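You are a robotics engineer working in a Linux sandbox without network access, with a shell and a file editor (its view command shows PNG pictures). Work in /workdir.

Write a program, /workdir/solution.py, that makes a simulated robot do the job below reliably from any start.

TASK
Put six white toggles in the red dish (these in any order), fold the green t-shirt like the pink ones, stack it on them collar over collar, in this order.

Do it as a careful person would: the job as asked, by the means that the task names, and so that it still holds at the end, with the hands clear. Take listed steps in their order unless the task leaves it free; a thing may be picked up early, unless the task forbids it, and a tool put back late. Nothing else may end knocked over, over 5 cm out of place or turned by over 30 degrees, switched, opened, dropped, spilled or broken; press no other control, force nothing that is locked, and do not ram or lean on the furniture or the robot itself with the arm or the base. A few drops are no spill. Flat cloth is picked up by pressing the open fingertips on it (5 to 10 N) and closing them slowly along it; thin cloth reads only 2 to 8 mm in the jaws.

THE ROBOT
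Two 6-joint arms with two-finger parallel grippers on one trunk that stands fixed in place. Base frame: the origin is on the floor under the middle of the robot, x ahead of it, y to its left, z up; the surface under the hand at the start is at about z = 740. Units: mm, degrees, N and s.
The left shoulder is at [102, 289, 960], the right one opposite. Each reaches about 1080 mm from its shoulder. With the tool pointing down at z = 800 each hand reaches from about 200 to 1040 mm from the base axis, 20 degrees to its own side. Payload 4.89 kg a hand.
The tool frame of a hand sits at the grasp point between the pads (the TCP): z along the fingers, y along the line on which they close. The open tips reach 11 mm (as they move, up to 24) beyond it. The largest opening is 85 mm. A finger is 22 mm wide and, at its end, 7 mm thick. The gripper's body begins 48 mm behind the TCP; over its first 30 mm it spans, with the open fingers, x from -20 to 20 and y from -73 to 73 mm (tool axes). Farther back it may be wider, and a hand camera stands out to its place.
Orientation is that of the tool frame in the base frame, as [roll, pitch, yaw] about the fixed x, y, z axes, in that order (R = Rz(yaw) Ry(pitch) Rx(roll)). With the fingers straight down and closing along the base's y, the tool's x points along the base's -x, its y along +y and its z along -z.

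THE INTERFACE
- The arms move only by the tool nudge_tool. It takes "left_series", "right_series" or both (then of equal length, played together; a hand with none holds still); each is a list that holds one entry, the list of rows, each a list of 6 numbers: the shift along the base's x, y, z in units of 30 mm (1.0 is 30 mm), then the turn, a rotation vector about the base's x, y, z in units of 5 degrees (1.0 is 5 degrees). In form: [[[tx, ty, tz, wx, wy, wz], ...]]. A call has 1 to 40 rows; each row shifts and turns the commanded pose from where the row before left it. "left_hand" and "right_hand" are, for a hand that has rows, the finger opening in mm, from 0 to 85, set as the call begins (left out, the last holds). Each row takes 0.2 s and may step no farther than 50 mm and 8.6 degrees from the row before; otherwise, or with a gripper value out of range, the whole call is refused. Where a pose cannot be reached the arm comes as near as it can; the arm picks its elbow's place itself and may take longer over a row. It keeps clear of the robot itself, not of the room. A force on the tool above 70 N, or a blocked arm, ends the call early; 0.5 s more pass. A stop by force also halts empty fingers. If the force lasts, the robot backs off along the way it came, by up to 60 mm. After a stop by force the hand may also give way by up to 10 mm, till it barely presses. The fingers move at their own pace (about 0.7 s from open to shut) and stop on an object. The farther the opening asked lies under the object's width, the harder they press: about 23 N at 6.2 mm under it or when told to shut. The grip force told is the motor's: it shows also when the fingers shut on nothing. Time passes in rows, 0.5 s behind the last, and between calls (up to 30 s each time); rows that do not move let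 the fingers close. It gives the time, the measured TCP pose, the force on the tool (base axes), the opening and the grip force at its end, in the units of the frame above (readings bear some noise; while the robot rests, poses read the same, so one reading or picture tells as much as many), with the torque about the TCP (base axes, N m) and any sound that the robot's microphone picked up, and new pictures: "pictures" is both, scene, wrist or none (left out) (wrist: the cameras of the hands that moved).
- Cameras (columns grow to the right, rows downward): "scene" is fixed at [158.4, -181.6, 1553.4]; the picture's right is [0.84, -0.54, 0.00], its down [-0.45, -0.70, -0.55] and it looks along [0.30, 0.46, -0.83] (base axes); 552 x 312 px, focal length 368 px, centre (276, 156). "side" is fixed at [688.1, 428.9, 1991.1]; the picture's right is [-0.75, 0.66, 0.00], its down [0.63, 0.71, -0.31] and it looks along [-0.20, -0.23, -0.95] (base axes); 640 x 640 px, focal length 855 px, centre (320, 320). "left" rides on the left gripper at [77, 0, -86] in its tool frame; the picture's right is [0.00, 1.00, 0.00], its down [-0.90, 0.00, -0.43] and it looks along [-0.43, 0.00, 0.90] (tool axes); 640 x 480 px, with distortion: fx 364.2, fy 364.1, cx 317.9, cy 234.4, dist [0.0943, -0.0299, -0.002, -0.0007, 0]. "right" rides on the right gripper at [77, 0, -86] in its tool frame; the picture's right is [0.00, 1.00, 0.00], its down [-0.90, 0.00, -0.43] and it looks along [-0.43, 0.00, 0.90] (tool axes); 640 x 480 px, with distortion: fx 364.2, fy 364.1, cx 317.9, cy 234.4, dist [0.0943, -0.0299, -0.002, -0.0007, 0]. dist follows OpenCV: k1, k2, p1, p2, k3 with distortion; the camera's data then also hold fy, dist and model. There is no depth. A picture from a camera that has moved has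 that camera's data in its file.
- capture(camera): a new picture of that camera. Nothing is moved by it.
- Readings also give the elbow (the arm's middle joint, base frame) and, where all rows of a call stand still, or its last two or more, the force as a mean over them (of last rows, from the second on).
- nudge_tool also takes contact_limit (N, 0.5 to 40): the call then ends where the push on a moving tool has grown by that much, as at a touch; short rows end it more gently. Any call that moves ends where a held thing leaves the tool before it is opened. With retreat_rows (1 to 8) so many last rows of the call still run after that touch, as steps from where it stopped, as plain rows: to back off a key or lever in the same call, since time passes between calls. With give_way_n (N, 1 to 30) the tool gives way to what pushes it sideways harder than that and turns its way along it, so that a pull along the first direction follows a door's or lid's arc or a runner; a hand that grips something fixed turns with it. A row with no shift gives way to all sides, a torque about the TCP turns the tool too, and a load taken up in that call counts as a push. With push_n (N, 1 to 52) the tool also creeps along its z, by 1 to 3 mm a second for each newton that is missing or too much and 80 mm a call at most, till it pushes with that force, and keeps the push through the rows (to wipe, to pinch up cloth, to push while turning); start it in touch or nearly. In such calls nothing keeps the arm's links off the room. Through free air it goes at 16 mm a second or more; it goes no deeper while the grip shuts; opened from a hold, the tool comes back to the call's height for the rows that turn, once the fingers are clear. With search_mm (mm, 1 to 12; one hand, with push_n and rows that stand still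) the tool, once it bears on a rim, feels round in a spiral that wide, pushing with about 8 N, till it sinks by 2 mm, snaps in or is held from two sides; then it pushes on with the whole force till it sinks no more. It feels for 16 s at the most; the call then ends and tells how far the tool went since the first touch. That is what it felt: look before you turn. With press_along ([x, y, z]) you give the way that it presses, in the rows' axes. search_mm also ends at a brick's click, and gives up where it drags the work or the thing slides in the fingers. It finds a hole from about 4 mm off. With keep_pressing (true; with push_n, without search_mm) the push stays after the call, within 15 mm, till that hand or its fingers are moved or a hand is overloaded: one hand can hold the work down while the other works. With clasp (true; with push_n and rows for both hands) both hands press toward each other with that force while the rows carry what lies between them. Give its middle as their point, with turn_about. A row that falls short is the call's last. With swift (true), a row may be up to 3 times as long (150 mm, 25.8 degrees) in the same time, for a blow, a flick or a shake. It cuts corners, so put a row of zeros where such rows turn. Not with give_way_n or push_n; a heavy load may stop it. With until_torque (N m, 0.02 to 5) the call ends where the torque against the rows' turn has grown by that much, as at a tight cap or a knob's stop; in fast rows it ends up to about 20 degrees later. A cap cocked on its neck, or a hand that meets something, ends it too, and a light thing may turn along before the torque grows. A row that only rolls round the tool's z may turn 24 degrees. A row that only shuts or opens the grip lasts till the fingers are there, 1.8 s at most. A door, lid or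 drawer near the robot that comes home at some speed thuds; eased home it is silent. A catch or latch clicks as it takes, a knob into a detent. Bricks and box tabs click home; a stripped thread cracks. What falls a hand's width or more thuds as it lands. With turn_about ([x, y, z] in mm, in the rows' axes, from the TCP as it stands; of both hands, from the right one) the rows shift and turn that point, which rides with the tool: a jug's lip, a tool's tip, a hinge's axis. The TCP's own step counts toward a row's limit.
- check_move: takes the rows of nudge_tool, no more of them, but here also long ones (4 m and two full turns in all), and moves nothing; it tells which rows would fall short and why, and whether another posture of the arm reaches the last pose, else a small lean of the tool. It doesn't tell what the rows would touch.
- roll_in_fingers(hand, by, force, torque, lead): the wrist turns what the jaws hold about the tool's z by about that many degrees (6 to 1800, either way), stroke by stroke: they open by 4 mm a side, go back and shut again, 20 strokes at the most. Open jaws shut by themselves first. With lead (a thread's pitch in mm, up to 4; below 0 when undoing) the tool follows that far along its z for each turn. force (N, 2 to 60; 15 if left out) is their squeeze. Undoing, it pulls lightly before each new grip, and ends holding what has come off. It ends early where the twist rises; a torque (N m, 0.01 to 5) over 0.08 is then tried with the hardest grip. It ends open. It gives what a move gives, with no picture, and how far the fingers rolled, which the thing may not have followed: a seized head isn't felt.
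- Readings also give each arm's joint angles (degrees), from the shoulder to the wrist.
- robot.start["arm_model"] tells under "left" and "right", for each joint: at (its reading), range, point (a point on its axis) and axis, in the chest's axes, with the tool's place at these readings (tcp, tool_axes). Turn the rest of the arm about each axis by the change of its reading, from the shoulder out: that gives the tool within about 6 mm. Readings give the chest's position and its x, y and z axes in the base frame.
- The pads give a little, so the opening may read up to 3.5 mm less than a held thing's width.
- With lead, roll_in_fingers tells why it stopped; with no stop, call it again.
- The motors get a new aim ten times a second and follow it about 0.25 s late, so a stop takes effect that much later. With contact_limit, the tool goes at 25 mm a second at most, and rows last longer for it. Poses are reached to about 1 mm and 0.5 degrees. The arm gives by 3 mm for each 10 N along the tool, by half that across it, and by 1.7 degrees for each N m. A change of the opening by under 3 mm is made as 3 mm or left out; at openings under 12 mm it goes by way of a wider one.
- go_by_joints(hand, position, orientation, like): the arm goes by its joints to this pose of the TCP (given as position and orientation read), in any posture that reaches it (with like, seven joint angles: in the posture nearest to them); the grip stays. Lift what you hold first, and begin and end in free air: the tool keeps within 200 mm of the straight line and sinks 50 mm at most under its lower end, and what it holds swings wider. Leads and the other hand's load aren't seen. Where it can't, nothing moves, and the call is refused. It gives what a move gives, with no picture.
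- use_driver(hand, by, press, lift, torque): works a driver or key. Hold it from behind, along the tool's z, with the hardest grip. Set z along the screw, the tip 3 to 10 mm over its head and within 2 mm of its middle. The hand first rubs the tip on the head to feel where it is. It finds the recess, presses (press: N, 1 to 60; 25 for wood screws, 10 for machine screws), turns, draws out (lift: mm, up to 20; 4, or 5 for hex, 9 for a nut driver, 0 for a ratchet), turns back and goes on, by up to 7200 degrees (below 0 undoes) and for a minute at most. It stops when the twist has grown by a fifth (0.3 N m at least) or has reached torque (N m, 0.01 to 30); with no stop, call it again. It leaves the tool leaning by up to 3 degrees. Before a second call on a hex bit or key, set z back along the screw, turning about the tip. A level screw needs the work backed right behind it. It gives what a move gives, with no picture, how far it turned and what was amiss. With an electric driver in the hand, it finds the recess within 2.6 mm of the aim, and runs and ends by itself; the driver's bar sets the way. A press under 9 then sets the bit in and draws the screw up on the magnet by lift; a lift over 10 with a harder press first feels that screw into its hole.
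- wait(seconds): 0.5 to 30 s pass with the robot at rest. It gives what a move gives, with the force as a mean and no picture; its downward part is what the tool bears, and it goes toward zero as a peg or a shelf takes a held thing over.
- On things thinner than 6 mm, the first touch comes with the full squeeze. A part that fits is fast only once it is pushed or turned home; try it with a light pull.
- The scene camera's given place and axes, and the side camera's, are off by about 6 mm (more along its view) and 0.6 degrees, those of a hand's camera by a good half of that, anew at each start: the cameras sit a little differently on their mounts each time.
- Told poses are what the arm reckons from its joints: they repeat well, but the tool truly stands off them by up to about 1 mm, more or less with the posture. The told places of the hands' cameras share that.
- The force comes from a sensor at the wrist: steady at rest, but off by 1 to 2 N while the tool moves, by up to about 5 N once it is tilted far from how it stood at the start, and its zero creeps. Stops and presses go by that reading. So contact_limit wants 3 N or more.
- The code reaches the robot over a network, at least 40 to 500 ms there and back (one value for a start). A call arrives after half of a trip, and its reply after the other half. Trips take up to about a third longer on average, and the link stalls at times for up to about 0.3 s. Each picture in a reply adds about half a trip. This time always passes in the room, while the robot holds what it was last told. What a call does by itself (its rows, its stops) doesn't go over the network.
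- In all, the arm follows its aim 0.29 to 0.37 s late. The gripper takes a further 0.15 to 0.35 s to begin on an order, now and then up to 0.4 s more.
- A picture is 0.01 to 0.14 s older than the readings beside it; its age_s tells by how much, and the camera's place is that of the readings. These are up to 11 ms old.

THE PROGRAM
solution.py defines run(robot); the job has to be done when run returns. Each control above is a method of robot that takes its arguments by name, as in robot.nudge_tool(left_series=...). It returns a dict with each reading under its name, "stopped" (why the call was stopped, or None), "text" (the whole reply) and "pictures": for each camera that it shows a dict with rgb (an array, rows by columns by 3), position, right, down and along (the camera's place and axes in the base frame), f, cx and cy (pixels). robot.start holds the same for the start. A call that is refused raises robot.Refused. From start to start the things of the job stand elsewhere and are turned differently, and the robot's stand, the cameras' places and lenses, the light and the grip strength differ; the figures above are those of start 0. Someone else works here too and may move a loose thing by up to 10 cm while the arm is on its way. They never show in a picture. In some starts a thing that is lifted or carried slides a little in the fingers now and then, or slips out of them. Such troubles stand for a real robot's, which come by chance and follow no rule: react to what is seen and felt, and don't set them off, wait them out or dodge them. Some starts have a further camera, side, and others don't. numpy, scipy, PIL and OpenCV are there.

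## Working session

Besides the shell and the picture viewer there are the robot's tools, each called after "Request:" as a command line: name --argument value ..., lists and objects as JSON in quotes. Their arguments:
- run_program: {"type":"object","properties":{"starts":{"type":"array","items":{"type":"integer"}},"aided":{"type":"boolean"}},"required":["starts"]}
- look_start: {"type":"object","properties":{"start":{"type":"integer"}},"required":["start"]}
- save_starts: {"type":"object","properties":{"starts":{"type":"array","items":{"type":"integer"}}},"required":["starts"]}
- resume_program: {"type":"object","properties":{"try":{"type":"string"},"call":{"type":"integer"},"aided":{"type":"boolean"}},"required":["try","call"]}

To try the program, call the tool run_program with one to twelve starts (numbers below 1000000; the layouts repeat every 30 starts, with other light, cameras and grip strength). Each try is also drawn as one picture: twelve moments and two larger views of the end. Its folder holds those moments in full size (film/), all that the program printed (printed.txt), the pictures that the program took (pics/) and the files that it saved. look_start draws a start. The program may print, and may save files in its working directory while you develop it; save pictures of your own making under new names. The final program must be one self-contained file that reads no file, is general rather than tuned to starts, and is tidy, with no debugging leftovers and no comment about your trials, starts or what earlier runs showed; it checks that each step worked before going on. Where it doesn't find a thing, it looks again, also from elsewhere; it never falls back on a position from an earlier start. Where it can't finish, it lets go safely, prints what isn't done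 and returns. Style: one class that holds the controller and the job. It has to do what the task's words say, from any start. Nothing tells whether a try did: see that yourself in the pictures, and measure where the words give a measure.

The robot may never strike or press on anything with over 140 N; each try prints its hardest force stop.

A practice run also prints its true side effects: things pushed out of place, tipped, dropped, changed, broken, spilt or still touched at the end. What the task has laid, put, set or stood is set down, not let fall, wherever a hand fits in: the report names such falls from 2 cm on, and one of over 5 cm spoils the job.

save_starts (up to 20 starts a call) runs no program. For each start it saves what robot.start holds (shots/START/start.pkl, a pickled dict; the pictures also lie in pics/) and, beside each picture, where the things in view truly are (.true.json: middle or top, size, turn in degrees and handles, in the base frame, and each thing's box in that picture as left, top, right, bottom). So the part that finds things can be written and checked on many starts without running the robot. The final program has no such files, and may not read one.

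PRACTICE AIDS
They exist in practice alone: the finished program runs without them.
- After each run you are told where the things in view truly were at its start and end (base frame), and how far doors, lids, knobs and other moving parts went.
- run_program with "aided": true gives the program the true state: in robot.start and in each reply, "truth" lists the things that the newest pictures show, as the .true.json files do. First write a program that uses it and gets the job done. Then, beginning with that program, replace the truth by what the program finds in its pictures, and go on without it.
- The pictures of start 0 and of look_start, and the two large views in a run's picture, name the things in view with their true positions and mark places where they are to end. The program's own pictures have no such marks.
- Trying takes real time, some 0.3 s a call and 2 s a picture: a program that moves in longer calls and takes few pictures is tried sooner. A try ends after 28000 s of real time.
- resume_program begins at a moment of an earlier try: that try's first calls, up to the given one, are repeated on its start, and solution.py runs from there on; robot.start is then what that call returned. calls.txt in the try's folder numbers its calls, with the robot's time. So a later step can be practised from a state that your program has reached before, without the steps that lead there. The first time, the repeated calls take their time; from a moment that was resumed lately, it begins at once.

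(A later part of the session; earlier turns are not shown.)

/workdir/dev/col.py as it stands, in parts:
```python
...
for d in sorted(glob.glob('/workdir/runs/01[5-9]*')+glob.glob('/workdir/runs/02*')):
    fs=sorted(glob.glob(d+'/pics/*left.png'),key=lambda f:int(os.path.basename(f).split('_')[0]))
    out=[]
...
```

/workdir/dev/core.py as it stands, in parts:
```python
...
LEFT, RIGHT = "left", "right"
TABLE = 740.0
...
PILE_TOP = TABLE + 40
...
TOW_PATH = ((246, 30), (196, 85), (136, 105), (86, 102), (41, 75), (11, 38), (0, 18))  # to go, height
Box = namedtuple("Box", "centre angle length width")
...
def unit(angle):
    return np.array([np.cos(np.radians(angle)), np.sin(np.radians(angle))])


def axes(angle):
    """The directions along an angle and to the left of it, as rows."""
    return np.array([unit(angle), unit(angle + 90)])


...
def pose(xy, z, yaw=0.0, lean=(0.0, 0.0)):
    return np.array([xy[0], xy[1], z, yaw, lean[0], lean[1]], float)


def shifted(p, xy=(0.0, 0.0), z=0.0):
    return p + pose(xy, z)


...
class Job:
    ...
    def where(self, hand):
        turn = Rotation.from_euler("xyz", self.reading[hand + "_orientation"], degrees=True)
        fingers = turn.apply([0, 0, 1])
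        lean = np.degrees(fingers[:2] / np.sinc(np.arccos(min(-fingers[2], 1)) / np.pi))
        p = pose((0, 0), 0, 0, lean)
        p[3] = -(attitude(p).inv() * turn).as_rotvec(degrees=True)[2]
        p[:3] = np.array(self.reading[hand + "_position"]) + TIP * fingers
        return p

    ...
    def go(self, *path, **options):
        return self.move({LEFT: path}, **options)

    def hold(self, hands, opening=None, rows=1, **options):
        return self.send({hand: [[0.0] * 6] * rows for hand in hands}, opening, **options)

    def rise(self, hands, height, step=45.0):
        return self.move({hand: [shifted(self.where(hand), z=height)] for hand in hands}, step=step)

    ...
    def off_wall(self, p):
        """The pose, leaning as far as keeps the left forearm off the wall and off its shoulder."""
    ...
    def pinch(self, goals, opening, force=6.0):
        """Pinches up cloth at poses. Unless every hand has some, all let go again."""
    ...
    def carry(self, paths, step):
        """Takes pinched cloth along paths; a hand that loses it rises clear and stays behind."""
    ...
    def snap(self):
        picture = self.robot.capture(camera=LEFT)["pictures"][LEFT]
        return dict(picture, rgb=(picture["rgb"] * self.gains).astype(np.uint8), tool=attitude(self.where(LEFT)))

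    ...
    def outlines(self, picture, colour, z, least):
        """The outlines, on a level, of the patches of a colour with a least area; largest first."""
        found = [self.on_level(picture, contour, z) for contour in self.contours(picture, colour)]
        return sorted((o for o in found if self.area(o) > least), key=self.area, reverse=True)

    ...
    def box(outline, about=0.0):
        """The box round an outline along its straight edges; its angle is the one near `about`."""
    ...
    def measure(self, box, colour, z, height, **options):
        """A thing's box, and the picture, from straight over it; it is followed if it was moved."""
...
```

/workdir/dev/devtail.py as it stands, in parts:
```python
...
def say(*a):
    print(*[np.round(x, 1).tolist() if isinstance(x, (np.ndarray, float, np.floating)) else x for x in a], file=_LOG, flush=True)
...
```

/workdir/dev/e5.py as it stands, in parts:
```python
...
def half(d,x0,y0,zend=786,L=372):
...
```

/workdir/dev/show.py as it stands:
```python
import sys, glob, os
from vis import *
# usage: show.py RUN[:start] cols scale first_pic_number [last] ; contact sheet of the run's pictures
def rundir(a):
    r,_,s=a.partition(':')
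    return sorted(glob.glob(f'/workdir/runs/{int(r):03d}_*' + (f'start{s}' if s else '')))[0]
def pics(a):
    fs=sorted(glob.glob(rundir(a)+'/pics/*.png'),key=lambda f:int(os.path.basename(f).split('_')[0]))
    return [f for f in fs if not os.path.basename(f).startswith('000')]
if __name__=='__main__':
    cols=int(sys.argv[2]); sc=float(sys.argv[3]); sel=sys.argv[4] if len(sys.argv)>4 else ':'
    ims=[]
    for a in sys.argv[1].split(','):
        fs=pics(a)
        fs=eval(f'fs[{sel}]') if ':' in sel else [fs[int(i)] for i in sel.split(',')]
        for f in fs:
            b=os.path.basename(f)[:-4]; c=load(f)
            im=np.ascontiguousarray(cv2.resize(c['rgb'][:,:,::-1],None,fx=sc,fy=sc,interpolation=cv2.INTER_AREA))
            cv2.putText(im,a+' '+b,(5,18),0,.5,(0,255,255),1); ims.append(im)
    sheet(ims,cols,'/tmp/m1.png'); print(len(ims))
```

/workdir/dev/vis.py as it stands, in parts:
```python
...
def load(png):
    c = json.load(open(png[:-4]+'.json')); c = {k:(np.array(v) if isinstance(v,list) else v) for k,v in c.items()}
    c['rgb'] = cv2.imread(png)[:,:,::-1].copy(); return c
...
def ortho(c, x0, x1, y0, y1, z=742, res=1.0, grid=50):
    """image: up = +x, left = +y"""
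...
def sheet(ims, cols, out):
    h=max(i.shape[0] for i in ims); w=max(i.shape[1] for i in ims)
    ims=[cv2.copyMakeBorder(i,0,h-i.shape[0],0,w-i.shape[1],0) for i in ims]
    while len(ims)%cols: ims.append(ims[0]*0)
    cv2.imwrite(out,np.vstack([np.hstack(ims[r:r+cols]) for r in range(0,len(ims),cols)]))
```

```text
truly, at the end (base frame, mm): white toggle middle [761.0, 519.0, 753.0], turned 6.0 degrees; red dish middle [803.0, 548.0, 757.0], turned 9.0 degrees; white toggle middle [756.0, 568.0, 753.0], turned 9.0 degrees; white toggle middle [850.0, 533.0, 753.0], turned 13.0 degrees; white toggle middle [838.0, 581.0, 753.0], turned 9.0 degrees; white toggle middle [806.0, 524.0, 753.0], turned 9.0 degrees; white toggle middle [799.0, 571.0, 753.0], turned 8.0 degrees; green t-shirt middle [467.0, 564.0, 792.0], its own corners (two of the hem, then the upper outer ends) [[554.0, 592.0, 791.0], [549.0, 521.0, 790.0], [498.0, 596.0, 790.0], [495.0, 530.0, 794.0]], the middle of its top edge [562.0, 574.0, 790.0], 28% lying open; folded pink t-shirt middle [479.0, 563.0, 770.0], turned -91.0 degrees; folded pink t-shirt middle [473.0, 556.0, 750.0], turned -94.0 degrees; brown mailer middle [455.0, -290.0, 741.0], turned -90.0 degrees; brown mailer front wall middle [367.0, -290.0, 741.0], turned to 0.0 degrees (shut 90.0, open 0.0); brown mailer right front ear middle [368.0, -400.0, 741.0], turned to -0.0 degrees (shut 90.0, open 0.0); brown mailer right outer wall middle [455.0, -410.0, 741.0], turned to -0.0 degrees (shut 90.0, open 0.0); brown mailer right wall top middle [455.0, -445.0, 741.0], turned to 0.0 degrees (shut 90.0, open 0.0); brown mailer back wall middle [543.0, -290.0, 741.0], turned to -0.0 degrees (shut 90.0, open 0.0)
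truly, parts that move: brown mailer left inner wall turns from 90 (shut) to 0 (open) degrees: 0 at the start, 0 to 0 on the way, 0 at the end; brown mailer left wall top turns from 90 (shut) to 0 (open) degrees: 0 at the start, 0 to 0 on the way, 0 at the end; brown mailer left back ear turns from 90 (shut) to 0 (open) degrees: 0 at the start, 0 to 0 on the way, 0 at the end; brown mailer left outer wall turns from 90 (shut) to 0 (open) degrees: -0 at the start, -0 to -0 on the way, -0 at the end; brown mailer left lid wing turns from 90 (shut) to 0 (open) degrees: 0 at the start, 0 to 0 on the way, 0 at the end; brown mailer left front ear turns from 90 (shut) to 0 (open) degrees: -0 at the start, -0 to -0 on the way, -0 at the end; brown mailer front wall turns from 90 (shut) to 0 (open) degrees: 0 at the start, 0 to 0 on the way, 0 at the end; brown mailer right front ear turns from 90 (shut) to 0 (open) degrees: -0 at the start, -0 to -0 on the way, -0 at the end

start 130: the program ran to its end; ended at 338 s after 166 calls; force stops 0; side effects: none; picture: runs/023_start130/film.png
truly, at the start (base frame, mm): white toggle middle [355.0, 330.0, 752.0], turned -70.0 degrees; red dish middle [741.0, 510.0, 757.0], turned -22.0 degrees; white toggle middle [565.0, 260.0, 752.0], turned -160.0 degrees; white toggle middle [439.0, 265.0, 752.0], turned -12.0 degrees; white toggle middle [354.0, 193.0, 752.0], turned -103.0 degrees; white toggle middle [502.0, 334.0, 752.0], turned -114.0 degrees; white toggle middle [495.0, 190.0, 752.0], turned -50.0 degrees; green t-shirt middle [495.0, 260.0, 742.0], its own corners (two of the hem, then the upper outer ends) [[290.0, 109.0, 742.0], [290.0, 411.0, 743.0], [596.0, 490.0, 743.0], [596.0, 30.0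, 743.0]], the middle of its top edge [675.0, 260.0, 742.0], 100% lying open; folded pink t-shirt middle [401.0, 593.0, 770.0], turned -87.0 degrees; folded pink t-shirt middle [397.0, 585.0, 750.0], turned -89.0 degrees; brown mailer left lid wing middle [580.0, -140.0, 741.0], turned to 0.0 degrees (shut 90.0, open 0.0); brown mailer left back ear middle [492.0, -130.0, 741.0], turned to 0.0 degrees (shut 90.0, open 0.0); brown mailer left inner wall middle [405.0, -51.0, 741.0], turned to 0.0 degrees (shut 90.0, open 0.0); brown mailer left wall top middle [405.0, -85.0, 741.0], turned to 0.0 degrees (shut 90.0, open 0.0); brown mailer left outer wall middle [405.0, -120.0, 741.0], turned to -0.0 degrees (shut 90.0, open 0.0); brown mailer lid middle [579.0, -240.0, 741.0], turned to -0.0 degrees (shut 90.0, open 0.0)
truly, at the end (base frame, mm): white toggle middle [691.0, 503.0, 753.0], turned -25.0 degrees; red dish middle [741.0, 510.0, 757.0], turned -22.0 degrees; white toggle middle [708.0, 550.0, 753.0], turned -25.0 degrees; white toggle middle [775.0, 472.0, 753.0], turned -18.0 degrees; white toggle middle [793.0, 518.0, 753.0], turned -18.0 degrees; white toggle middle [733.0, 487.0, 753.0], turned -22.0 degrees; white toggle middle [750.0, 531.0, 753.0], turned -22.0 degrees; green t-shirt middle [392.0, 591.0, 793.0], its own corners (two of the hem, then the upper outer ends) [[481.0, 636.0, 791.0], [490.0, 558.0, 791.0], [408.0, 603.0, 785.0], [420.0, 561.0, 793.0]], the middle of its top edge [482.0, 606.0, 788.0], 27% lying open; folded pink t-shirt middle [401.0, 593.0, 770.0], turned -87.0 degrees; folded pink t-shirt middle [397.0, 585.0, 750.0], turned -89.0 degrees; brown mailer right outer wall middle [405.0, -360.0, 741.0], turned to -0.0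 degrees (shut 90.0, open 0.0); brown mailer right wall top middle [405.0, -395.0, 741.0], turned to 0.0 degrees (shut 90.0, open 0.0); brown mailer right back ear middle [492.0, -350.0, 741.0], turned to 0.0 degrees (shut 90.0, open 0.0); brown mailer middle [405.0, -240.0, 741.0], turned -90.0 degrees; brown mailer right inner wall middle [405.0, -429.0, 741.0], turned to 0.0 degrees (shut 90.0, open 0.0); brown mailer right front ear middle [318.0, -350.0, 741.0], turned to -0.0 degrees (shut 90.0, open 0.0)
truly, parts that move: brown mailer left lid wing turns from 90 (shut) to 0 (open) degrees: 0 at the start, 0 to 0 on the way, 0 at the end; brown mailer left back ear turns from 90 (shut) to 0 (open) degrees: 0 at the start, 0 to 0 on the way, 0 at the end; brown mailer left inner wall turns from 90 (shut) to 0 (open) degrees: 0 at the start, 0 to 0 on the way, 0 at the end; brown mailer left wall top turns from 90 (shut) to 0 (open) degrees: 0 at the start, 0 to 0 on the way, 0 at the end; brown mailer left outer wall turns from 90 (shut) to 0 (open) degrees: -0 at the start, -0 to -0 on the way, -0 at the end; brown mailer lid turns from 90 (shut) to 0 (open) degrees: -0 at the start, -0 to -0 on the way, -0 at the end; brown mailer right outer wall turns from 90 (shut) to 0 (open) degrees: -0 at the start, -0 to -0 on the way, -0 at the end; brown mailer right back ear turns from 90 (shut) to 0 (open) degrees: 0 at the start, 0 to 0 on the way, 0 at the end

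start 131: the program ran to its end; ended at 355 s after 168 calls; force stops 0; side effects: none; picture: runs/023_start131/film.png
truly, at the start (base frame, mm): white toggle middle [565.0, 310.0, 752.0], turned -160.0 degrees; red dish middle [643.0, 664.0, 757.0], turned -84.0 degrees; white toggle middle [505.0, 385.0, 752.0], turned -105.0 degrees; white toggle middle [435.0, 315.0, 752.0], turned -10.0 degrees; white toggle middle [495.0, 240.0, 752.0], turned -50.0 degrees; white toggle middle [355.0, 254.0, 752.0], turned -123.0 degrees; white toggle middle [355.0, 379.0, 752.0], turned -66.0 degrees; green t-shirt middle [495.0, 310.0, 742.0], its own corners (two of the hem, then the upper outer ends) [[290.0, 159.0, 742.0], [290.0, 461.0, 743.0], [596.0, 540.0, 743.0], [596.0, 80.0, 743.0]], the middle of its top edge [675.0, 310.0, 742.0], 100% lying open; folded pink t-shirt middle [393.0, 631.0, 770.0], turned -93.0 degrees; folded pink t-shirt middle [386.0, 624.0, 750.0], turned -95.0 degrees; brown mailer left inner wall middle [405.0, -1.0, 741.0], turned to 0.0 degrees (shut 90.0, open 0.0); brown mailer left wall top middle [405.0, -35.0, 741.0], turned to 0.0 degrees (shut 90.0, open 0.0); brown mailer left back ear middle [492.0, -80.0, 741.0], turned to 0.0 degrees (shut 90.0, open 0.0); brown mailer left outer wall middle [405.0, -70.0, 741.0], turned to -0.0 degrees (shut 90.0, open 0.0); brown mailer left lid wing middle [580.0, -90.0, 741.0], turned to 0.0 degrees (shut 90.0, open 0.0); brown mailer left front ear middle [318.0, -80.0, 741.0], turned to -0.0 degrees (shut 90.0, open 0.0)
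truly, at the end (base frame, mm): white toggle middle [675.0, 621.0, 753.0], turned -80.0 degrees; red dish middle [643.0, 664.0, 757.0], turned -84.0 degrees; white toggle middle [662.0, 712.0, 753.0], turned -84.0 degrees; white toggle middle [623.0, 618.0, 753.0], turned -82.0 degrees; white toggle middle [614.0, 705.0, 753.0], turned -82.0 degrees; white toggle middle [668.0, 666.0, 753.0], turned -83.0 degrees; white toggle middle [617.0, 661.0, 753.0], turned -84.0 degrees; green t-shirt middle [383.0, 628.0, 791.0], its own corners (two of the hem, then the upper outer ends) [[475.0, 659.0, 791.0], [471.0, 570.0, 792.0], [409.0, 652.0, 787.0], [405.0, 590.0, 792.0]], the middle of its top edge [474.0, 640.0, 789.0], 28% lying open; folded pink t-shirt middle [393.0, 631.0, 770.0], turned -93.0 degrees; folded pink t-shirt middle [386.0, 624.0, 750.0], turned -95.0 degrees; brown mailer right wall top middle [405.0, -345.0, 741.0], turned to 0.0 degrees (shut 90.0, open 0.0); brown mailer right outer wall middle [405.0, -310.0, 741.0], turned to -0.0 degrees (shut 90.0, open 0.0); brown mailer right inner wall middle [405.0, -379.0, 741.0], turned to 0.0 degrees (shut 90.0, open 0.0); brown mailer right back ear middle [492.0, -300.0, 741.0], turned to 0.0 degrees (shut 90.0, open 0.0); brown mailer right front ear middle [318.0, -300.0, 741.0], turned to -0.0 degrees (shut 90.0, open 0.0); red lock pack middle [455.0, -480.0, 748.0], turned -93.0 degrees
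truly, parts that move: brown mailer left inner wall turns from 90 (shut) to 0 (open) degrees: 0 at the start, 0 to 0 on the way, 0 at the end; brown mailer left wall top turns from 90 (shut) to 0 (open) degrees: 0 at the start, 0 to 0 on the way, 0 at the end; brown mailer left back ear turns from 90 (shut) to 0 (open) degrees: 0 at the start, 0 to 0 on the way, 0 at the end; brown mailer left outer wall turns from 90 (shut) to 0 (open) degrees: -0 at the start, -0 to -0 on the way, -0 at the end; brown mailer left lid wing turns from 90 (shut) to 0 (open) degrees: 0 at the start, 0 to 0 on the way, 0 at the end; brown mailer left front ear turns from 90 (shut) to 0 (open) degrees: -0 at the start, -0 to -0 on the way, -0 at the end; brown mailer right outer wall turns from 90 (shut) to 0 (open) degrees: -0 at the start, -0 to -0 on the way, -0 at the end; brown mailer right back ear turns from 90 (shut) to 0 (open) degrees: 0 at the start, 0 to 0 on the way, 0 at the end

start 135: the program ran to its end; ended at 297 s after 158 calls; force stops 0; side effects: none; picture: runs/023_start135/film.png
truly, at the start (base frame, mm): white toggle middle [545.0, 90.0, 752.0], turned -50.0 degrees; red dish middle [758.0, 536.0, 757.0], turned 21.0 degrees; white toggle middle [489.0, 160.0, 752.0], turned -5.0 degrees; white toggle middle [409.0, 103.0, 752.0], turned -119.0 degrees; white toggle middle [615.0, 160.0, 752.0], turned -160.0 degrees; white toggle middle [405.0, 230.0, 752.0], turned -70.0 degrees; white toggle middle [563.0, 231.0, 752.0], turned -97.0 degrees; green t-shirt middle [545.0, 160.0, 742.0], its own corners (two of the hem, then the upper outer ends) [[340.0, 9.0, 742.0], [340.0, 311.0, 743.0], [646.0, 390.0, 743.0], [646.0, -70.0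, 743.0]], the middle of its top edge [725.0, 160.0, 742.0], 100% lying open; folded pink t-shirt middle [450.0, 501.0, 770.0], turned -97.0 degrees; folded pink t-shirt middle [442.0, 495.0, 750.0], turned -99.0 degrees; brown mailer left inner wall middle [455.0, -151.0, 741.0], turned to 0.0 degrees (shut 90.0, open 0.0); brown mailer left wall top middle [455.0, -185.0, 741.0], turned to 0.0 degrees (shut 90.0, open 0.0); brown mailer left back ear middle [542.0, -230.0, 741.0], turned to 0.0 degrees (shut 90.0, open 0.0); brown mailer left outer wall middle [455.0, -220.0, 741.0], turned to -0.0 degrees (shut 90.0, open 0.0); brown mailer left lid wing middle [630.0, -240.0, 741.0], turned to 0.0 degrees (shut 90.0, open 0.0); brown mailer left front ear middle [368.0, -230.0, 741.0], turned to -0.0 degrees (shut 90.0, open 0.0)
truly, at the end (base frame, mm): white toggle middle [727.0, 497.0, 753.0], turned -160.0 degrees; red dish middle [758.0, 536.0, 757.0], turned 21.0 degrees; white toggle middle [709.0, 547.0, 753.0], turned -168.0 degrees; white toggle middle [805.0, 528.0, 753.0], turned -156.0 degrees; white toggle middle [785.0, 578.0, 753.0], turned -157.0 degrees; white toggle middle [768.0, 515.0, 753.0], turned -157.0 degrees; white toggle middle [749.0, 566.0, 753.0], turned -157.0 degrees; green t-shirt middle [440.0, 502.0, 792.0], its own corners (two of the hem, then the upper outer ends) [[536.0, 540.0, 790.0], [524.0, 453.0, 791.0], [474.0, 536.0, 786.0], [460.0, 460.0, 795.0]], the middle of its top edge [533.0, 503.0, 788.0], 27% lying open; folded pink t-shirt middle [450.0, 501.0, 770.0], turned -97.0 degrees; folded pink t-shirt middle [442.0, 495.0, 750.0], turned -99.0 degrees; brown mailer middle [455.0, -340.0, 741.0], turned -90.0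 degrees; brown mailer front wall middle [367.0, -340.0, 741.0], turned to 0.0 degrees (shut 90.0, open 0.0); brown mailer left front ear middle [368.0, -230.0, 741.0], turned to -0.0 degrees (shut 90.0, open 0.0); brown mailer left outer wall middle [455.0, -220.0, 741.0], turned to -0.0 degrees (shut 90.0, open 0.0); brown mailer back wall middle [543.0, -340.0, 741.0], turned to -0.0 degrees (shut 90.0, open 0.0); brown mailer right front ear middle [368.0, -450.0, 741.0], turned to -0.0 degrees (shut 90.0, open 0.0)
truly, parts that move: brown mailer left inner wall turns from 90 (shut) to 0 (open) degrees: 0 at the start, 0 to 0 on the way, 0 at the end; brown mailer left wall top turns from 90 (shut) to 0 (open) degrees: 0 at the start, 0 to 0 on the way, 0 at the end; brown mailer left back ear turns from 90 (shut) to 0 (open) degrees: 0 at the start, 0 to 0 on the way, 0 at the end; brown mailer left outer wall turns from 90 (shut) to 0 (open) degrees: -0 at the start, -0 to -0 on the way, -0 at the end; brown mailer left lid wing turns from 90 (shut) to 0 (open) degrees: 0 at the start, 0 to 0 on the way, 0 at the end; brown mailer left front ear turns from 90 (shut) to 0 (open) degrees: -0 at the start, -0 to -0 on the way, -0 at the end; brown mailer front wall turns from 90 (shut) to 0 (open) degrees: 0 at the start, 0 to 0 on the way, 0 at the end; brown mailer back wall turns from 90 (shut) to 0 (open) degrees: -0 at the start, -0 to -0 on the way, -0 at the end

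start 137: the program ran to its end; ended at 367 s after 165 calls; force stops 0; side effects: none; picture: runs/023_start137/film.png
truly, at the start (base frame, mm): white toggle middle [599.0, 290.0, 752.0], turned -99.0 degrees; red dish middle [745.0, 556.0, 757.0], turned -86.0 degrees; white toggle middle [537.0, 211.0, 752.0], turned -7.0 degrees; white toggle middle [665.0, 210.0, 752.0], turned -160.0 degrees; white toggle middle [601.0, 136.0, 752.0], turned -47.0 degrees; white toggle middle [457.0, 157.0, 752.0], turned -126.0 degrees; white toggle middle [454.0, 270.0, 752.0], turned -75.0 degrees; green t-shirt middle [595.0, 210.0, 742.0], its own corners (two of the hem, then the upper outer ends) [[390.0, 59.0, 742.0], [390.0, 360.0, 743.0], [696.0, 440.0, 743.0], [696.0, -20.0, 743.0]], the middle of its top edge [775.0, 210.0, 742.0], 100% lying open; folded pink t-shirt middle [503.0, 562.0, 770.0], turned -86.0 degrees; folded pink t-shirt middle [498.0, 555.0, 750.0], turned -89.0 degrees; brown mailer left inner wall middle [505.0, -101.0, 741.0], turned to 0.0 degrees (shut 90.0, open 0.0); brown mailer left wall top middle [505.0, -135.0, 741.0], turned to 0.0 degrees (shut 90.0, open 0.0); brown mailer left outer wall middle [505.0, -170.0, 741.0], turned to -0.0 degrees (shut 90.0, open 0.0); brown mailer left front ear middle [418.0, -180.0, 741.0], turned to -0.0 degrees (shut 90.0, open 0.0); brown mailer left back ear middle [592.0, -180.0, 741.0], turned to 0.0 degrees (shut 90.0, open 0.0); brown mailer left lid wing middle [680.0, -190.0, 741.0], turned to 0.0 degrees (shut 90.0, open 0.0)
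truly, at the end (base frame, mm): white toggle middle [776.0, 514.0, 753.0], turned -87.0 degrees; red dish middle [745.0, 554.0, 757.0], turned -86.0 degrees; white toggle middle [725.0, 508.0, 753.0], turned -84.0 degrees; white toggle middle [767.0, 598.0, 753.0], turned -83.0 degrees; white toggle middle [716.0, 595.0, 753.0], turned -84.0 degrees; white toggle middle [768.0, 559.0, 753.0], turned -84.0 degrees; white toggle middle [719.0, 554.0, 753.0], turned -87.0 degrees; green t-shirt middle [493.0, 565.0, 793.0], its own corners (two of the hem, then the upper outer ends) [[583.0, 609.0, 798.0], [589.0, 528.0, 791.0], [516.0, 586.0, 785.0], [516.0, 533.0, 794.0]], the middle of its top edge [583.0, 575.0, 797.0], 27% lying open; folded pink t-shirt middle [503.0, 562.0, 770.0], turned -86.0 degrees; folded pink t-shirt middle [498.0, 555.0, 750.0], turned -89.0 degrees; brown mailer front wall middle [417.0, -290.0, 741.0], turned to 0.0 degrees (shut 90.0, open 0.0); brown mailer right front ear middle [418.0, -400.0, 741.0], turned to -0.0 degrees (shut 90.0, open 0.0); brown mailer middle [505.0, -290.0, 741.0], turned -90.0 degrees; brown mailer right outer wall middle [505.0, -410.0, 741.0], turned to -0.0 degrees (shut 90.0, open 0.0); brown mailer right wall top middle [505.0, -445.0, 741.0], turned to 0.0 degrees (shut 90.0, open 0.0); brown mailer left front ear middle [418.0, -180.0, 741.0], turned to -0.0 degrees (shut 90.0, open 0.0)
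truly, parts that move: brown mailer left inner wall turns from 90 (shut) to 0 (open) degrees: 0 at the start, 0 to 0 on the way, 0 at the end; brown mailer left wall top turns from 90 (shut) to 0 (open) degrees: 0 at the start, 0 to 0 on the way, 0 at the end; brown mailer left outer wall turns from 90 (shut) to 0 (open) degrees: -0 at the start, -0 to -0 on the way, -0 at the end; brown mailer left front ear turns from 90 (shut) to 0 (open) degrees: -0 at the start, -0 to -0 on the way, -0 at the end; brown mailer left back ear turns from 90 (shut) to 0 (open) degrees: 0 at the start, 0 to 0 on the way, 0 at the end; brown mailer left lid wing turns from 90 (shut) to 0 (open) degrees: 0 at the start, 0 to 0 on the way, 0 at the end; brown mailer front wall turns from 90 (shut) to 0 (open) degrees: 0 at the start, 0 to 0 on the way, 0 at the end; brown mailer back wall turns from 90 (shut) to 0 (open) degrees: -0 at the start, -0 to -0 on the way, -0 at the end
```

```bash
cd /workdir/dev; cat > sum.sh <<'E'
for d in /workdir/runs/$1_start*; do echo == $(basename $d) $(grep -c "^DISH " $d/log.txt) dishlooks $(cat $d/printed.txt); grep -E "DRAG|HEM|MEAS green|STOP|TROUBLE|Error|DISHMOVED|reach" $d/log.txt | cut -c1-200 | tr '\n' ';'; grep "MEAS pink" $d/log.txt | tail -1 | tr '\n' ';';  grep "3 0 {'push_n': 8" $d/log.txt | grep -o "w .*" | tr '\n' ';'; grep "^SHIRT" $d/log.txt | cut -d']' -f2 | awk -F, '{printf "%dx%d ",$3,$4}'; echo; done
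E
sh sum.sh 023; cat > pk.py <<'E'
import sys,re
from vis import *
from show import *
from core import *
# ortho views of strip / packet / end
J=Job.__new__(Job); J.dish=None
ims=[]
for d in sorted(glob.glob(f'/workdir/runs/{sys.argv[1]}_start*')):
    r=sys.argv[1]+':'+d.split('start')[-1]
    J.camera_fix=np.zeros(6)
    fs=[f for f in pics(r) if 'left' in f]
    sel=[]
    for f in fs[-14:]:
        c=load(f); o=J.outlines(c,'green',748,15000)
        if not o: continue
        b=J.box(o[0]); sel.append((c,b,c['position'][2]))
    near=[s for s in sel if abs(s[2]-1070)<12]
    views=[(s,752) for s in near[-1:]]+[(sel[-1],790)]
    if len(sys.argv)>3: views=views[-1:]
    for (c,b,_),z in views:
        o=J.outlines(c,'green',z,15000); b=J.box(o[0]); x,y=b.centre
        im=ortho(c,x-130,x+130,y-130,y+130,z,0.85,0); cv2.putText(im,r,(5,295),0,.5,(255,255,0)); ims.append(im)
sheet(ims,int(sys.argv[2]) if len(sys.argv)>2 else 4,'/tmp/m1.png')
E
python pk.py 023 6
```

```text
== 023_start121 7 dishlooks
DRAG [24.0, -60.0];HEM [0.5, 6.8];MEAS green [[326.6, 476.3], -4.5, 192.0, 191.2];MEAS pink [[330.9, 471.5], 1.2, 188.9, 173.4];w 6.4 27.9 ;393x453 393x453 390x316 390x316 391x173 389x172 186x175 187x174 190x173 
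== 023_start122 7 dishlooks
DRAG [0.0, -0.0];HEM [2.3, -7.8];MEAS green [[451.0, 527.8], 6.0, 194.1, 178.6];MEAS pink [[449.5, 529.3], 6.8, 189.0, 173.6];w 7.2 13.8 ;393x452 393x453 391x318 392x318 393x174 390x173 188x177 187x175 191x176 
== 023_start123 7 dishlooks
DRAG [0.0, -0.0];HEM [5.4, -0.7];MEAS green [[452.2, 496.8], -3.8, 194.2, 184.3];MEAS pink [[452.4, 496.9], -3.5, 188.8, 173.1];w 6.0 40.7 ;392x451 392x452 390x320 390x319 391x173 389x172 192x176 193x179 193x176 
== 023_start126 7 dishlooks
DRAG [0.0, -0.0];HEM [-1.9, 4.4];MEAS green [[432.1, 485.2], 0.5, 196.6, 186.1];MEAS pink [[434.5, 482.8], 3.0, 188.9, 173.4];w 7.8 15.0 ;392x452 392x452 390x316 390x316 391x173 388x172 194x175 195x174 196x173 
== 023_start127 7 dishlooks
DRAG [0.0, -0.0];HEM [-0.9, -2.1];MEAS green [[479.9, 499.7], 9.0, 190.7, 186.4];MEAS pink [[477.9, 501.5], 8.8, 188.6, 173.2];w 6.4 31.9 ;392x452 392x451 391x318 391x319 391x175 389x175 186x177 187x179 188x176 
== 023_start128 7 dishlooks
DRAG [0.0, -0.0];HEM [7.1, 13.8];MEAS green [[473.6, 567.0], -2.5, 193.6, 194.8];MEAS pink [[476.6, 562.6], -1.2, 188.7, 173.6];w 6.0 23.8 ;392x452 392x452 391x312 391x312 391x177 389x175 191x180 194x181 191x180 
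== 023_start130 7 dishlooks
DRAG [24.3, -59.9];HEM [-0.4, -7.4];MEAS green [[396.6, 592.1], 1.8, 190.5, 189.9];MEAS pink [[399.6, 590.7], 3.5, 188.4, 173.2];w 6.2 32.7 ;391x452 392x452 390x316 390x318 391x174 388x173 184x174 185x175 188x172 
== 023_start131 7 dishlooks
DRAG [32.3, -79.9];HEM [-0.4, 2.5];MEAS green [[386.9, 630.5], -3.0, 189.2, 194.7];MEAS pink [[391.3, 630.3], -3.2, 188.8, 173.9];w 5.7 42.5 ;393x453 393x453 391x312 390x313 391x182 389x180 186x182 187x184 188x184 
== 023_start135 7 dishlooks
DRAG [0.0, -0.0];HEM [1.1, -5.5];MEAS green [[445.4, 500.9], -9.2, 193.7, 184.4];MEAS pink [[447.4, 500.6], -7.5, 188.2, 173.0];w 6.9 23.1 ;392x450 391x451 389x313 389x314 390x172 388x171 189x173 188x174 191x174 
== 023_start137 7 dishlooks
DRAG [-0.0, -20.0];HEM [1.5, -4.8];MEAS green [[498.4, 564.8], 1.0, 192.5, 189.8];MEAS pink [[500.5, 561.6], 3.5, 188.5, 172.6];w 6.7 22.0 ;390x451 391x451 389x315 390x316 390x173 388x172 184x176 184x177 188x175 
```

View /tmp/m1.png

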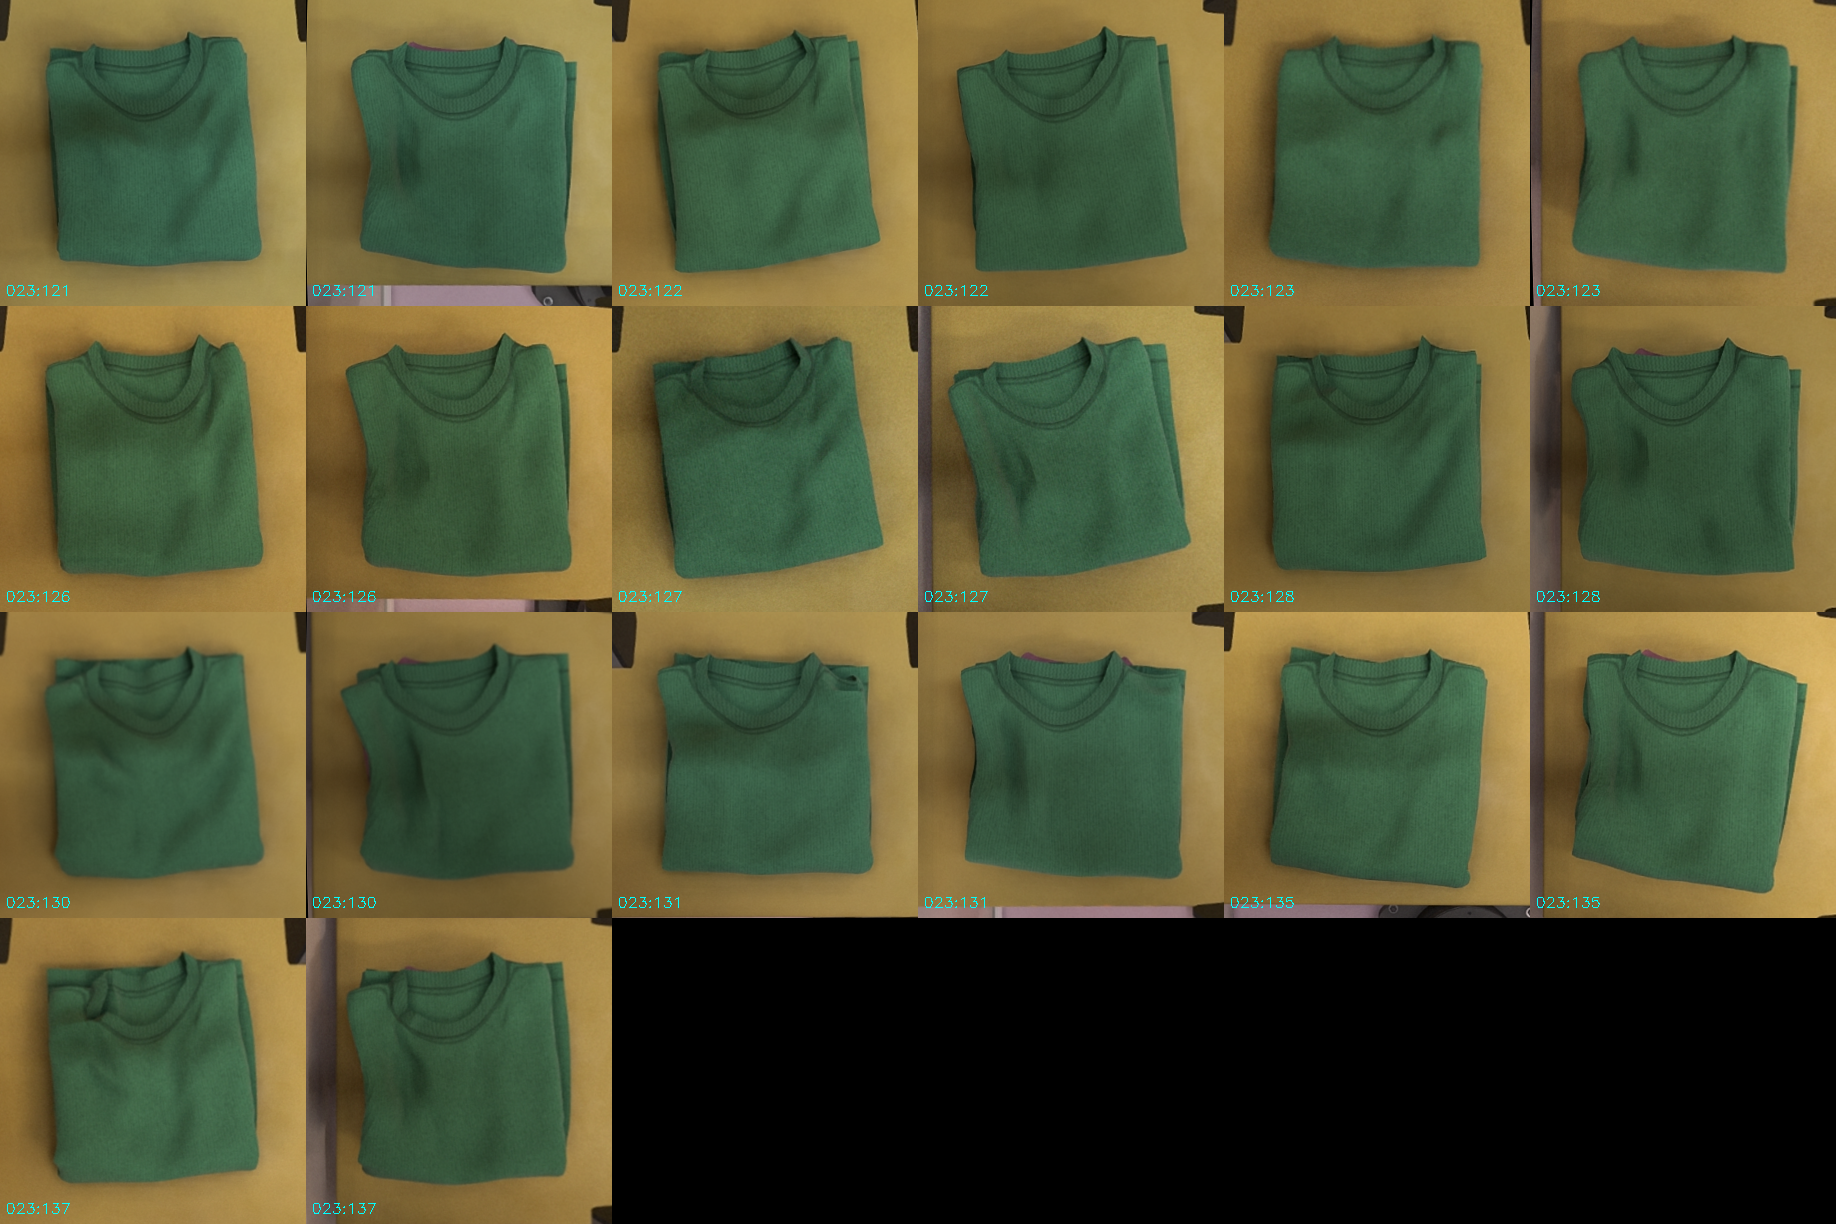

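```bash
cd /workdir/dev; cat > neat.py <<'E'
import sys,re
from vis import *
from show import *
from core import *
J=Job.__new__(Job); J.dish=None; J.camera_fix=np.zeros(6)
def rate(c,colour,z):
    o=J.outlines(c,colour,z,15000)[0]; b=J.box(o)
    p=(o-b.centre)@axes(b.angle).T
    m=np.zeros((300,300),np.uint8); cv2.fillPoly(m,[np.round(p[:,::-1]+150).astype(np.int32)],1)
    out=[];size=[]
    for ax in (1,0):
        cnt=m.sum(ax); full=np.nonzero(cnt)[0]; half=np.nonzero(cnt>0.5*cnt.max())[0]
        out+=[half[0]-full[0],full[-1]-half[-1]]; size+=[(len(half),len(full))]
    return 'L %d/%d W %d/%d'%(*size[0],*size[1])+' out near,collar,right,left '+' '.join('%2d'%v for v in out)+' fill %.2f'%(m.sum()/size[0][1]/size[1][1])
if __name__=='__main__':
  for a in sys.argv[1:]:
   for d in sorted(glob.glob(f'/workdir/runs/{a}_*')):
    fs=sorted(glob.glob(d+'/pics/*left.png'),key=lambda f:int(os.path.basename(f).split('_')[0]))
    s=d[-12:]+' '+rate(load(fs[-1]),'green',792)
    for f in fs[:-5:-1]:
        c=load(f)
        if abs(c['position'][2]-1070)<8: s+=' | table '+rate(c,'green',752).replace('out near,collar,right,left ',''); break
    print(s)
E
python neat.py 023; python - <<'E'
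import sys; sys.path.insert(0,'/workdir/dev')
from neat import *
fs=[f for f in pics('23:130') if 'left' in f]; print('pink',rate(load(fs[-3]),'pink',772))
E
tail -14 /workdir/runs/023_start130/calls.txt | cut -c1-150; tail -16 /workdir/runs/023_start130/log.txt | cut -c1-170
```

```text
023_start121 L 179/196 W 172/194 out near,collar,right,left  2 15  3 19 fill 0.84 | table L 186/196 W 171/177  2  8  3  3 fill 0.91
023_start122 L 183/198 W 174/179 out near,collar,right,left  2 13  2  3 fill 0.90 | table L 185/197 W 172/178  3  9  3  3 fill 0.90
023_start123 L 186/198 W 176/185 out near,collar,right,left  2 10  2  7 fill 0.90 | table L 185/198 W 172/179  3 10  3  4 fill 0.91
023_start126 L 183/203 W 172/187 out near,collar,right,left  4 16  1 14 fill 0.85 | table L 186/201 W 170/175  2 13  3  2 fill 0.90
023_start127 L 181/194 W 177/188 out near,collar,right,left  4  9  4  7 fill 0.88 | table L 184/192 W 171/179  3  5  4  4 fill 0.92
023_start128 L 180/199 W 179/195 out near,collar,right,left  4 15  2 14 fill 0.85 | table L 182/196 W 176/182  3 11  4  2 fill 0.90
023_start130 L 179/196 W 175/193 out near,collar,right,left  6 11  1 17 fill 0.84 | table L 182/192 W 169/177  4  6  4  4 fill 0.90
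023_start131 L 177/189 W 177/194 out near,collar,right,left  2 10  5 12 fill 0.87 | table L 179/188 W 173/185  3  6  4  8 fill 0.90
023_start135 L 183/199 W 174/186 out near,collar,right,left  2 14  1 11 fill 0.88 | table L 186/199 W 171/178  2 11  3  4 fill 0.90
023_start137 L 177/194 W 175/187 out near,collar,right,left  5 12  2 10 fill 0.87 | table L 180/191 W 169/176  3  8  3  4 fill 0.91
pink L 181/190 W 164/175 out near,collar,right,left  2  7  5  6 fill 0.89
153 308.0 s nudge_tool
154 308.3 s capture
155 312.4 s nudge_tool
156 312.6 s capture
157 315.8 s nudge_tool
158 317.2 s nudge_tool
159 318.6 s nudge_tool
160 321.0 s nudge_tool
161 327.9 s nudge_tool
162 329.4 s nudge_tool
163 330.8 s nudge_tool
164 332.8 s nudge_tool
165 337.2 s nudge_tool
166 337.5 s capture
  308.0 27 85.0  l [399.2, 559.7, 984.4, -89.8, 0.3, 12.9] F -0.5 w 84.6 0.1 
MEAS pink [[399.6, 590.7], 3.5, 188.4, 173.2]
COLLAR pink 3.5
  312.4 14 85.0  l [431.0, 317.6, 945.8, 0.1, -12.9, 0.1] F -0.2 w 84.6 0.0 
SHIRT [[419.8, 315.9], 4.2, 188.7, 172.8] area 30407
  315.8 7 56.0  l [415.4, 388.5, 746.0, 4.0, 0.2, -7.1] F -0.4 w 56.2 0.0 
  317.2 3 None {'push_n': 8.0} l [415.8, 387.3, 740.4, 4.0, 0.3, -7.3] F 3.0 w 56.6 0.4 
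  318.6 3 None {'push_n': 8.0} l [415.8, 387.3, 739.7, 4.0, 0.5, -7.2] F 6.0 w 56.6 1.1 
  321.0 3 0 {'push_n': 8.0} l [416.3, 387.1, 747.2, 4.0, 0.8, -7.4] F 9.4 w 6.2 32.7 
  327.9 30 None  l [394.7, 650.2, 796.0, 3.6, -0.3, 0.6] F 0.0 w 6.2 32.8 
  329.4 8 None {'contact_limit': 3} l [394.8, 650.4, 791.9, 3.6, -0.3, 0.6] F 2.1 w 6.2 32.5 TOUCH
  330.8 1 30  l [394.9, 650.3, 791.8, 3.6, -0.3, 0.1] F 0.1 w 30.0 0.2 
  332.8 6 None  l [394.7, 650.6, 852.1, 3.6, -0.2, 0.2] F -0.8 w 30.4 0.0 
  337.2 14 85.0  l [400.0, 559.4, 985.5, -90.0, 0.2, 13.2] F -0.8 w 85.0 0.0 
MEAS green [[396.6, 592.1], 1.8, 190.5, 189.9]
COLLAR green 1.8
```

```bash
cd /workdir/dev; cat > mkres.py <<'E'
# builds ../solution.py for resuming just before the tow: python mkres.py variant.py
import sys,glob,re,json,pickle
S={}
for d in sorted(glob.glob('/workdir/runs/023_start*')):
    L=open(d+'/log.txt').read().split('\n')
    sv=[l for l in L if l.startswith('SURVEY')][0][7:]
    g,fix,rest=re.match(r'(\[.*?\]) (\[.*?\]) (.*)',sv).groups()
    wall=float(rest.split()[0])
    pile=eval([l for l in L if l.startswith('MEAS pink')][-1][10:])
    shirt=eval([l for l in L if l.startswith('SHIRT')][-1][6:].split(' area')[0])
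    calls=open(d+'/calls.txt').read().strip().split('\n')
    caps=[int(c.split()[0]) for c in calls if 'capture' in c]
    S[d.split('start')[-1]]=(eval(g),eval(fix),wall,pile,shirt,caps[-2])
if len(sys.argv)<2: print({k:v[-1] for k,v in S.items()}); sys.exit()
head=f'''
STATES={S!r}
def resumed(cls, robot):
    robot.start.setdefault("arm_model", {{"left": {{"point": [[102.0, 289.0, 960]]}}}})
    j = cls(robot); here = j.where(LEFT)[:2]
    k = min(STATES, key=lambda k: np.linalg.norm(np.array(STATES[k][4][0]) + (11, 2) - here))
    g, fix, j.wall, pile, shirt, _ = STATES[k]
    j.gains, j.camera_fix = np.array(g), np.array(fix)
    j.pile, j.shirt = (Box(np.array(b[0]), *b[1:]) for b in (pile, shirt)); say('STATE', k, j.shoulder)
    return j
'''
open('/workdir/solution.py','w').write(open('core.py').read()+open('devtail.py').read()+head+open(sys.argv[1]).read()+''.join('\n'+a for a in sys.argv[2:])+'\n')
E
python mkres.py; python - <<'E'
import pickle,glob
s=pickle.load(open(glob.glob('/workdir/shots/*/start.pkl')[0],'rb')); print(s['arm_model']['left']['point'][0])
E
cat > r1.py <<'E'
class Watch(DevJob):
    def tow(self):
        packet, pile = self.shirt, self.pile
        ahead = unit(pile.angle + 90)
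        xy = packet.centre + (packet.width / 2 - BITE + OPENING / 2) * ahead
        if not self.pinch({LEFT: pose(xy, TABLE + 6, packet.angle, -LEAN * ahead)}, OPENING, 8.0):
            return False
        self.snap()
        end = pile.centre + (packet.width / 2 - LEAD) * ahead
        path = [self.off_wall(pose(end - to_go * ahead, PILE_TOP + min(height, packet.width - 82), pile.angle))
                for to_go, height in TOW_PATH]
        self.carry({LEFT: path}, 14); self.snap()
        if MODE == 0:
            self.go(shifted(self.where(LEFT), z=-22), step=3, contact_limit=3); self.snap()
            self.hold([LEFT], 30); self.snap()
            self.rise([LEFT], 60, step=10); self.snap()
        if MODE == 1:
            self.hold([LEFT], 30); self.snap()
            self.go(self.off_wall(shifted(self.where(LEFT), 20 * ahead)), step=5); self.snap()
            self.go(self.off_wall(shifted(self.where(LEFT), 20 * ahead)), step=5); self.snap()
            self.rise([LEFT], 60, step=10); self.snap()
BITE, OPENING, LEAN, LEAD, MODE = 42, 56, 7, 27, 0
def run(robot):
    j = resumed(Watch, robot)
    j.tow()
    j.measure(j.pile, "green", PILE_TOP + 10, 370)
E
python mkres.py r1.py
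```

```text
{'121': 153, '122': 146, '123': 146, '126': 146, '127': 151, '128': 147, '130': 156, '131': 158, '135': 148, '137': 154}
[60.0, 420.0, 0.0]
```

```bash
cd /workdir/dev; sed -i 's/\[\[102.0, 289.0, 960\]\]/[[60.0, 420.0, 0]]/' mkres.py; python - <<'E'
import pickle,glob
print({tuple(pickle.load(open(f,'rb'))['arm_model']['left']['point'][0]) for f in glob.glob('/workdir/shots/*/start.pkl')})
E
python mkres.py r1.py
```

```text
{(60.0, 420.0, 0.0)}
```

Request:
resume_program --try "023_start130" --call 156 --aided true

```text
start 130: the program ran to its end; ended at 339 s after 15 calls; force stops 0; side effects: none; picture: runs/024_start130/film.png
truly, at the start (base frame, mm): white toggle middle [355.0, 330.0, 752.0], turned -70.0 degrees; red dish middle [741.0, 510.0, 757.0], turned -22.0 degrees; white toggle middle [565.0, 260.0, 752.0], turned -160.0 degrees; white toggle middle [439.0, 265.0, 752.0], turned -12.0 degrees; white toggle middle [354.0, 193.0, 752.0], turned -103.0 degrees; white toggle middle [502.0, 334.0, 752.0], turned -114.0 degrees; white toggle middle [495.0, 190.0, 752.0], turned -50.0 degrees; green t-shirt middle [495.0, 260.0, 742.0], its own corners (two of the hem, then the upper outer ends) [[290.0, 109.0, 742.0], [290.0, 411.0, 743.0], [596.0, 490.0, 743.0], [596.0, 30.0, 743.0]], the middle of its top edge [675.0, 260.0, 742.0], 100% lying open; folded pink t-shirt middle [401.0, 593.0, 770.0], turned -87.0 degrees; folded pink t-shirt middle [397.0, 585.0, 750.0], turned -89.0 degrees; brown mailer left lid wing middle [580.0, -140.0, 741.0], turned to 0.0 degrees (shut 90.0, open 0.0); brown mailer left back ear middle [492.0, -130.0, 741.0], turned to 0.0 degrees (shut 90.0, open 0.0); brown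 mailer left inner wall middle [405.0, -51.0, 741.0], turned to 0.0 degrees (shut 90.0, open 0.0); brown mailer left wall top middle [405.0, -85.0, 741.0], turned to 0.0 degrees (shut 90.0, open 0.0); brown mailer left outer wall middle [405.0, -120.0, 741.0], turned to -0.0 degrees (shut 90.0, open 0.0); brown mailer lid middle [579.0, -240.0, 741.0], turned to -0.0 degrees (shut 90.0, open 0.0)
truly, at the end (base frame, mm): white toggle middle [691.0, 503.0, 753.0], turned -25.0 degrees; red dish middle [741.0, 510.0, 757.0], turned -22.0 degrees; white toggle middle [708.0, 550.0, 753.0], turned -25.0 degrees; white toggle middle [775.0, 472.0, 753.0], turned -18.0 degrees; white toggle middle [793.0, 518.0, 753.0], turned -18.0 degrees; white toggle middle [733.0, 487.0, 753.0], turned -22.0 degrees; white toggle middle [750.0, 531.0, 753.0], turned -22.0 degrees; green t-shirt middle [392.0, 590.0, 793.0], its own corners (two of the hem, then the upper outer ends) [[480.0, 636.0, 791.0], [489.0, 557.0, 791.0], [408.0, 603.0, 785.0], [420.0, 561.0, 793.0]], the middle of its top edge [481.0, 605.0, 788.0], 27% lying open; folded pink t-shirt middle [401.0, 593.0, 770.0], turned -87.0 degrees; folded pink t-shirt middle [397.0, 585.0, 750.0], turned -89.0 degrees; brown mailer right outer wall middle [405.0, -360.0, 741.0], turned to -0.0 degrees (shut 90.0, open 0.0); brown mailer right wall top middle [405.0, -395.0, 741.0], turned to 0.0 degrees (shut 90.0, open 0.0); brown mailer right back ear middle [492.0, -350.0, 741.0], turned to 0.0 degrees (shut 90.0, open 0.0); brown mailer middle [405.0, -240.0, 741.0], turned -90.0 degrees; brown mailer right inner wall middle [405.0, -429.0, 741.0], turned to 0.0 degrees (shut 90.0, open 0.0); brown mailer right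 front ear middle [318.0, -350.0, 741.0], turned to -0.0 degrees (shut 90.0, open 0.0)
truly, parts that move: brown mailer left lid wing turns from 90 (shut) to 0 (open) degrees: 0 at the start, 0 to 0 on the way, 0 at the end; brown mailer left back ear turns from 90 (shut) to 0 (open) degrees: 0 at the start, 0 to 0 on the way, 0 at the end; brown mailer left inner wall turns from 90 (shut) to 0 (open) degrees: 0 at the start, 0 to 0 on the way, 0 at the end; brown mailer left wall top turns from 90 (shut) to 0 (open) degrees: 0 at the start, 0 to 0 on the way, 0 at the end; brown mailer left outer wall turns from 90 (shut) to 0 (open) degrees: -0 at the start, -0 to -0 on the way, -0 at the end; brown mailer lid turns from 90 (shut) to 0 (open) degrees: -0 at the start, -0 to -0 on the way, -0 at the end; brown mailer right outer wall turns from 90 (shut) to 0 (open) degrees: -0 at the start, -0 to -0 on the way, -0 at the end; brown mailer right back ear turns from 90 (shut) to 0 (open) degrees: 0 at the start, 0 to 0 on the way, 0 at the end
```

```bash
cd /workdir/dev; python mkres.py r1.py "MODE=1"
```

```text
(no output)
```

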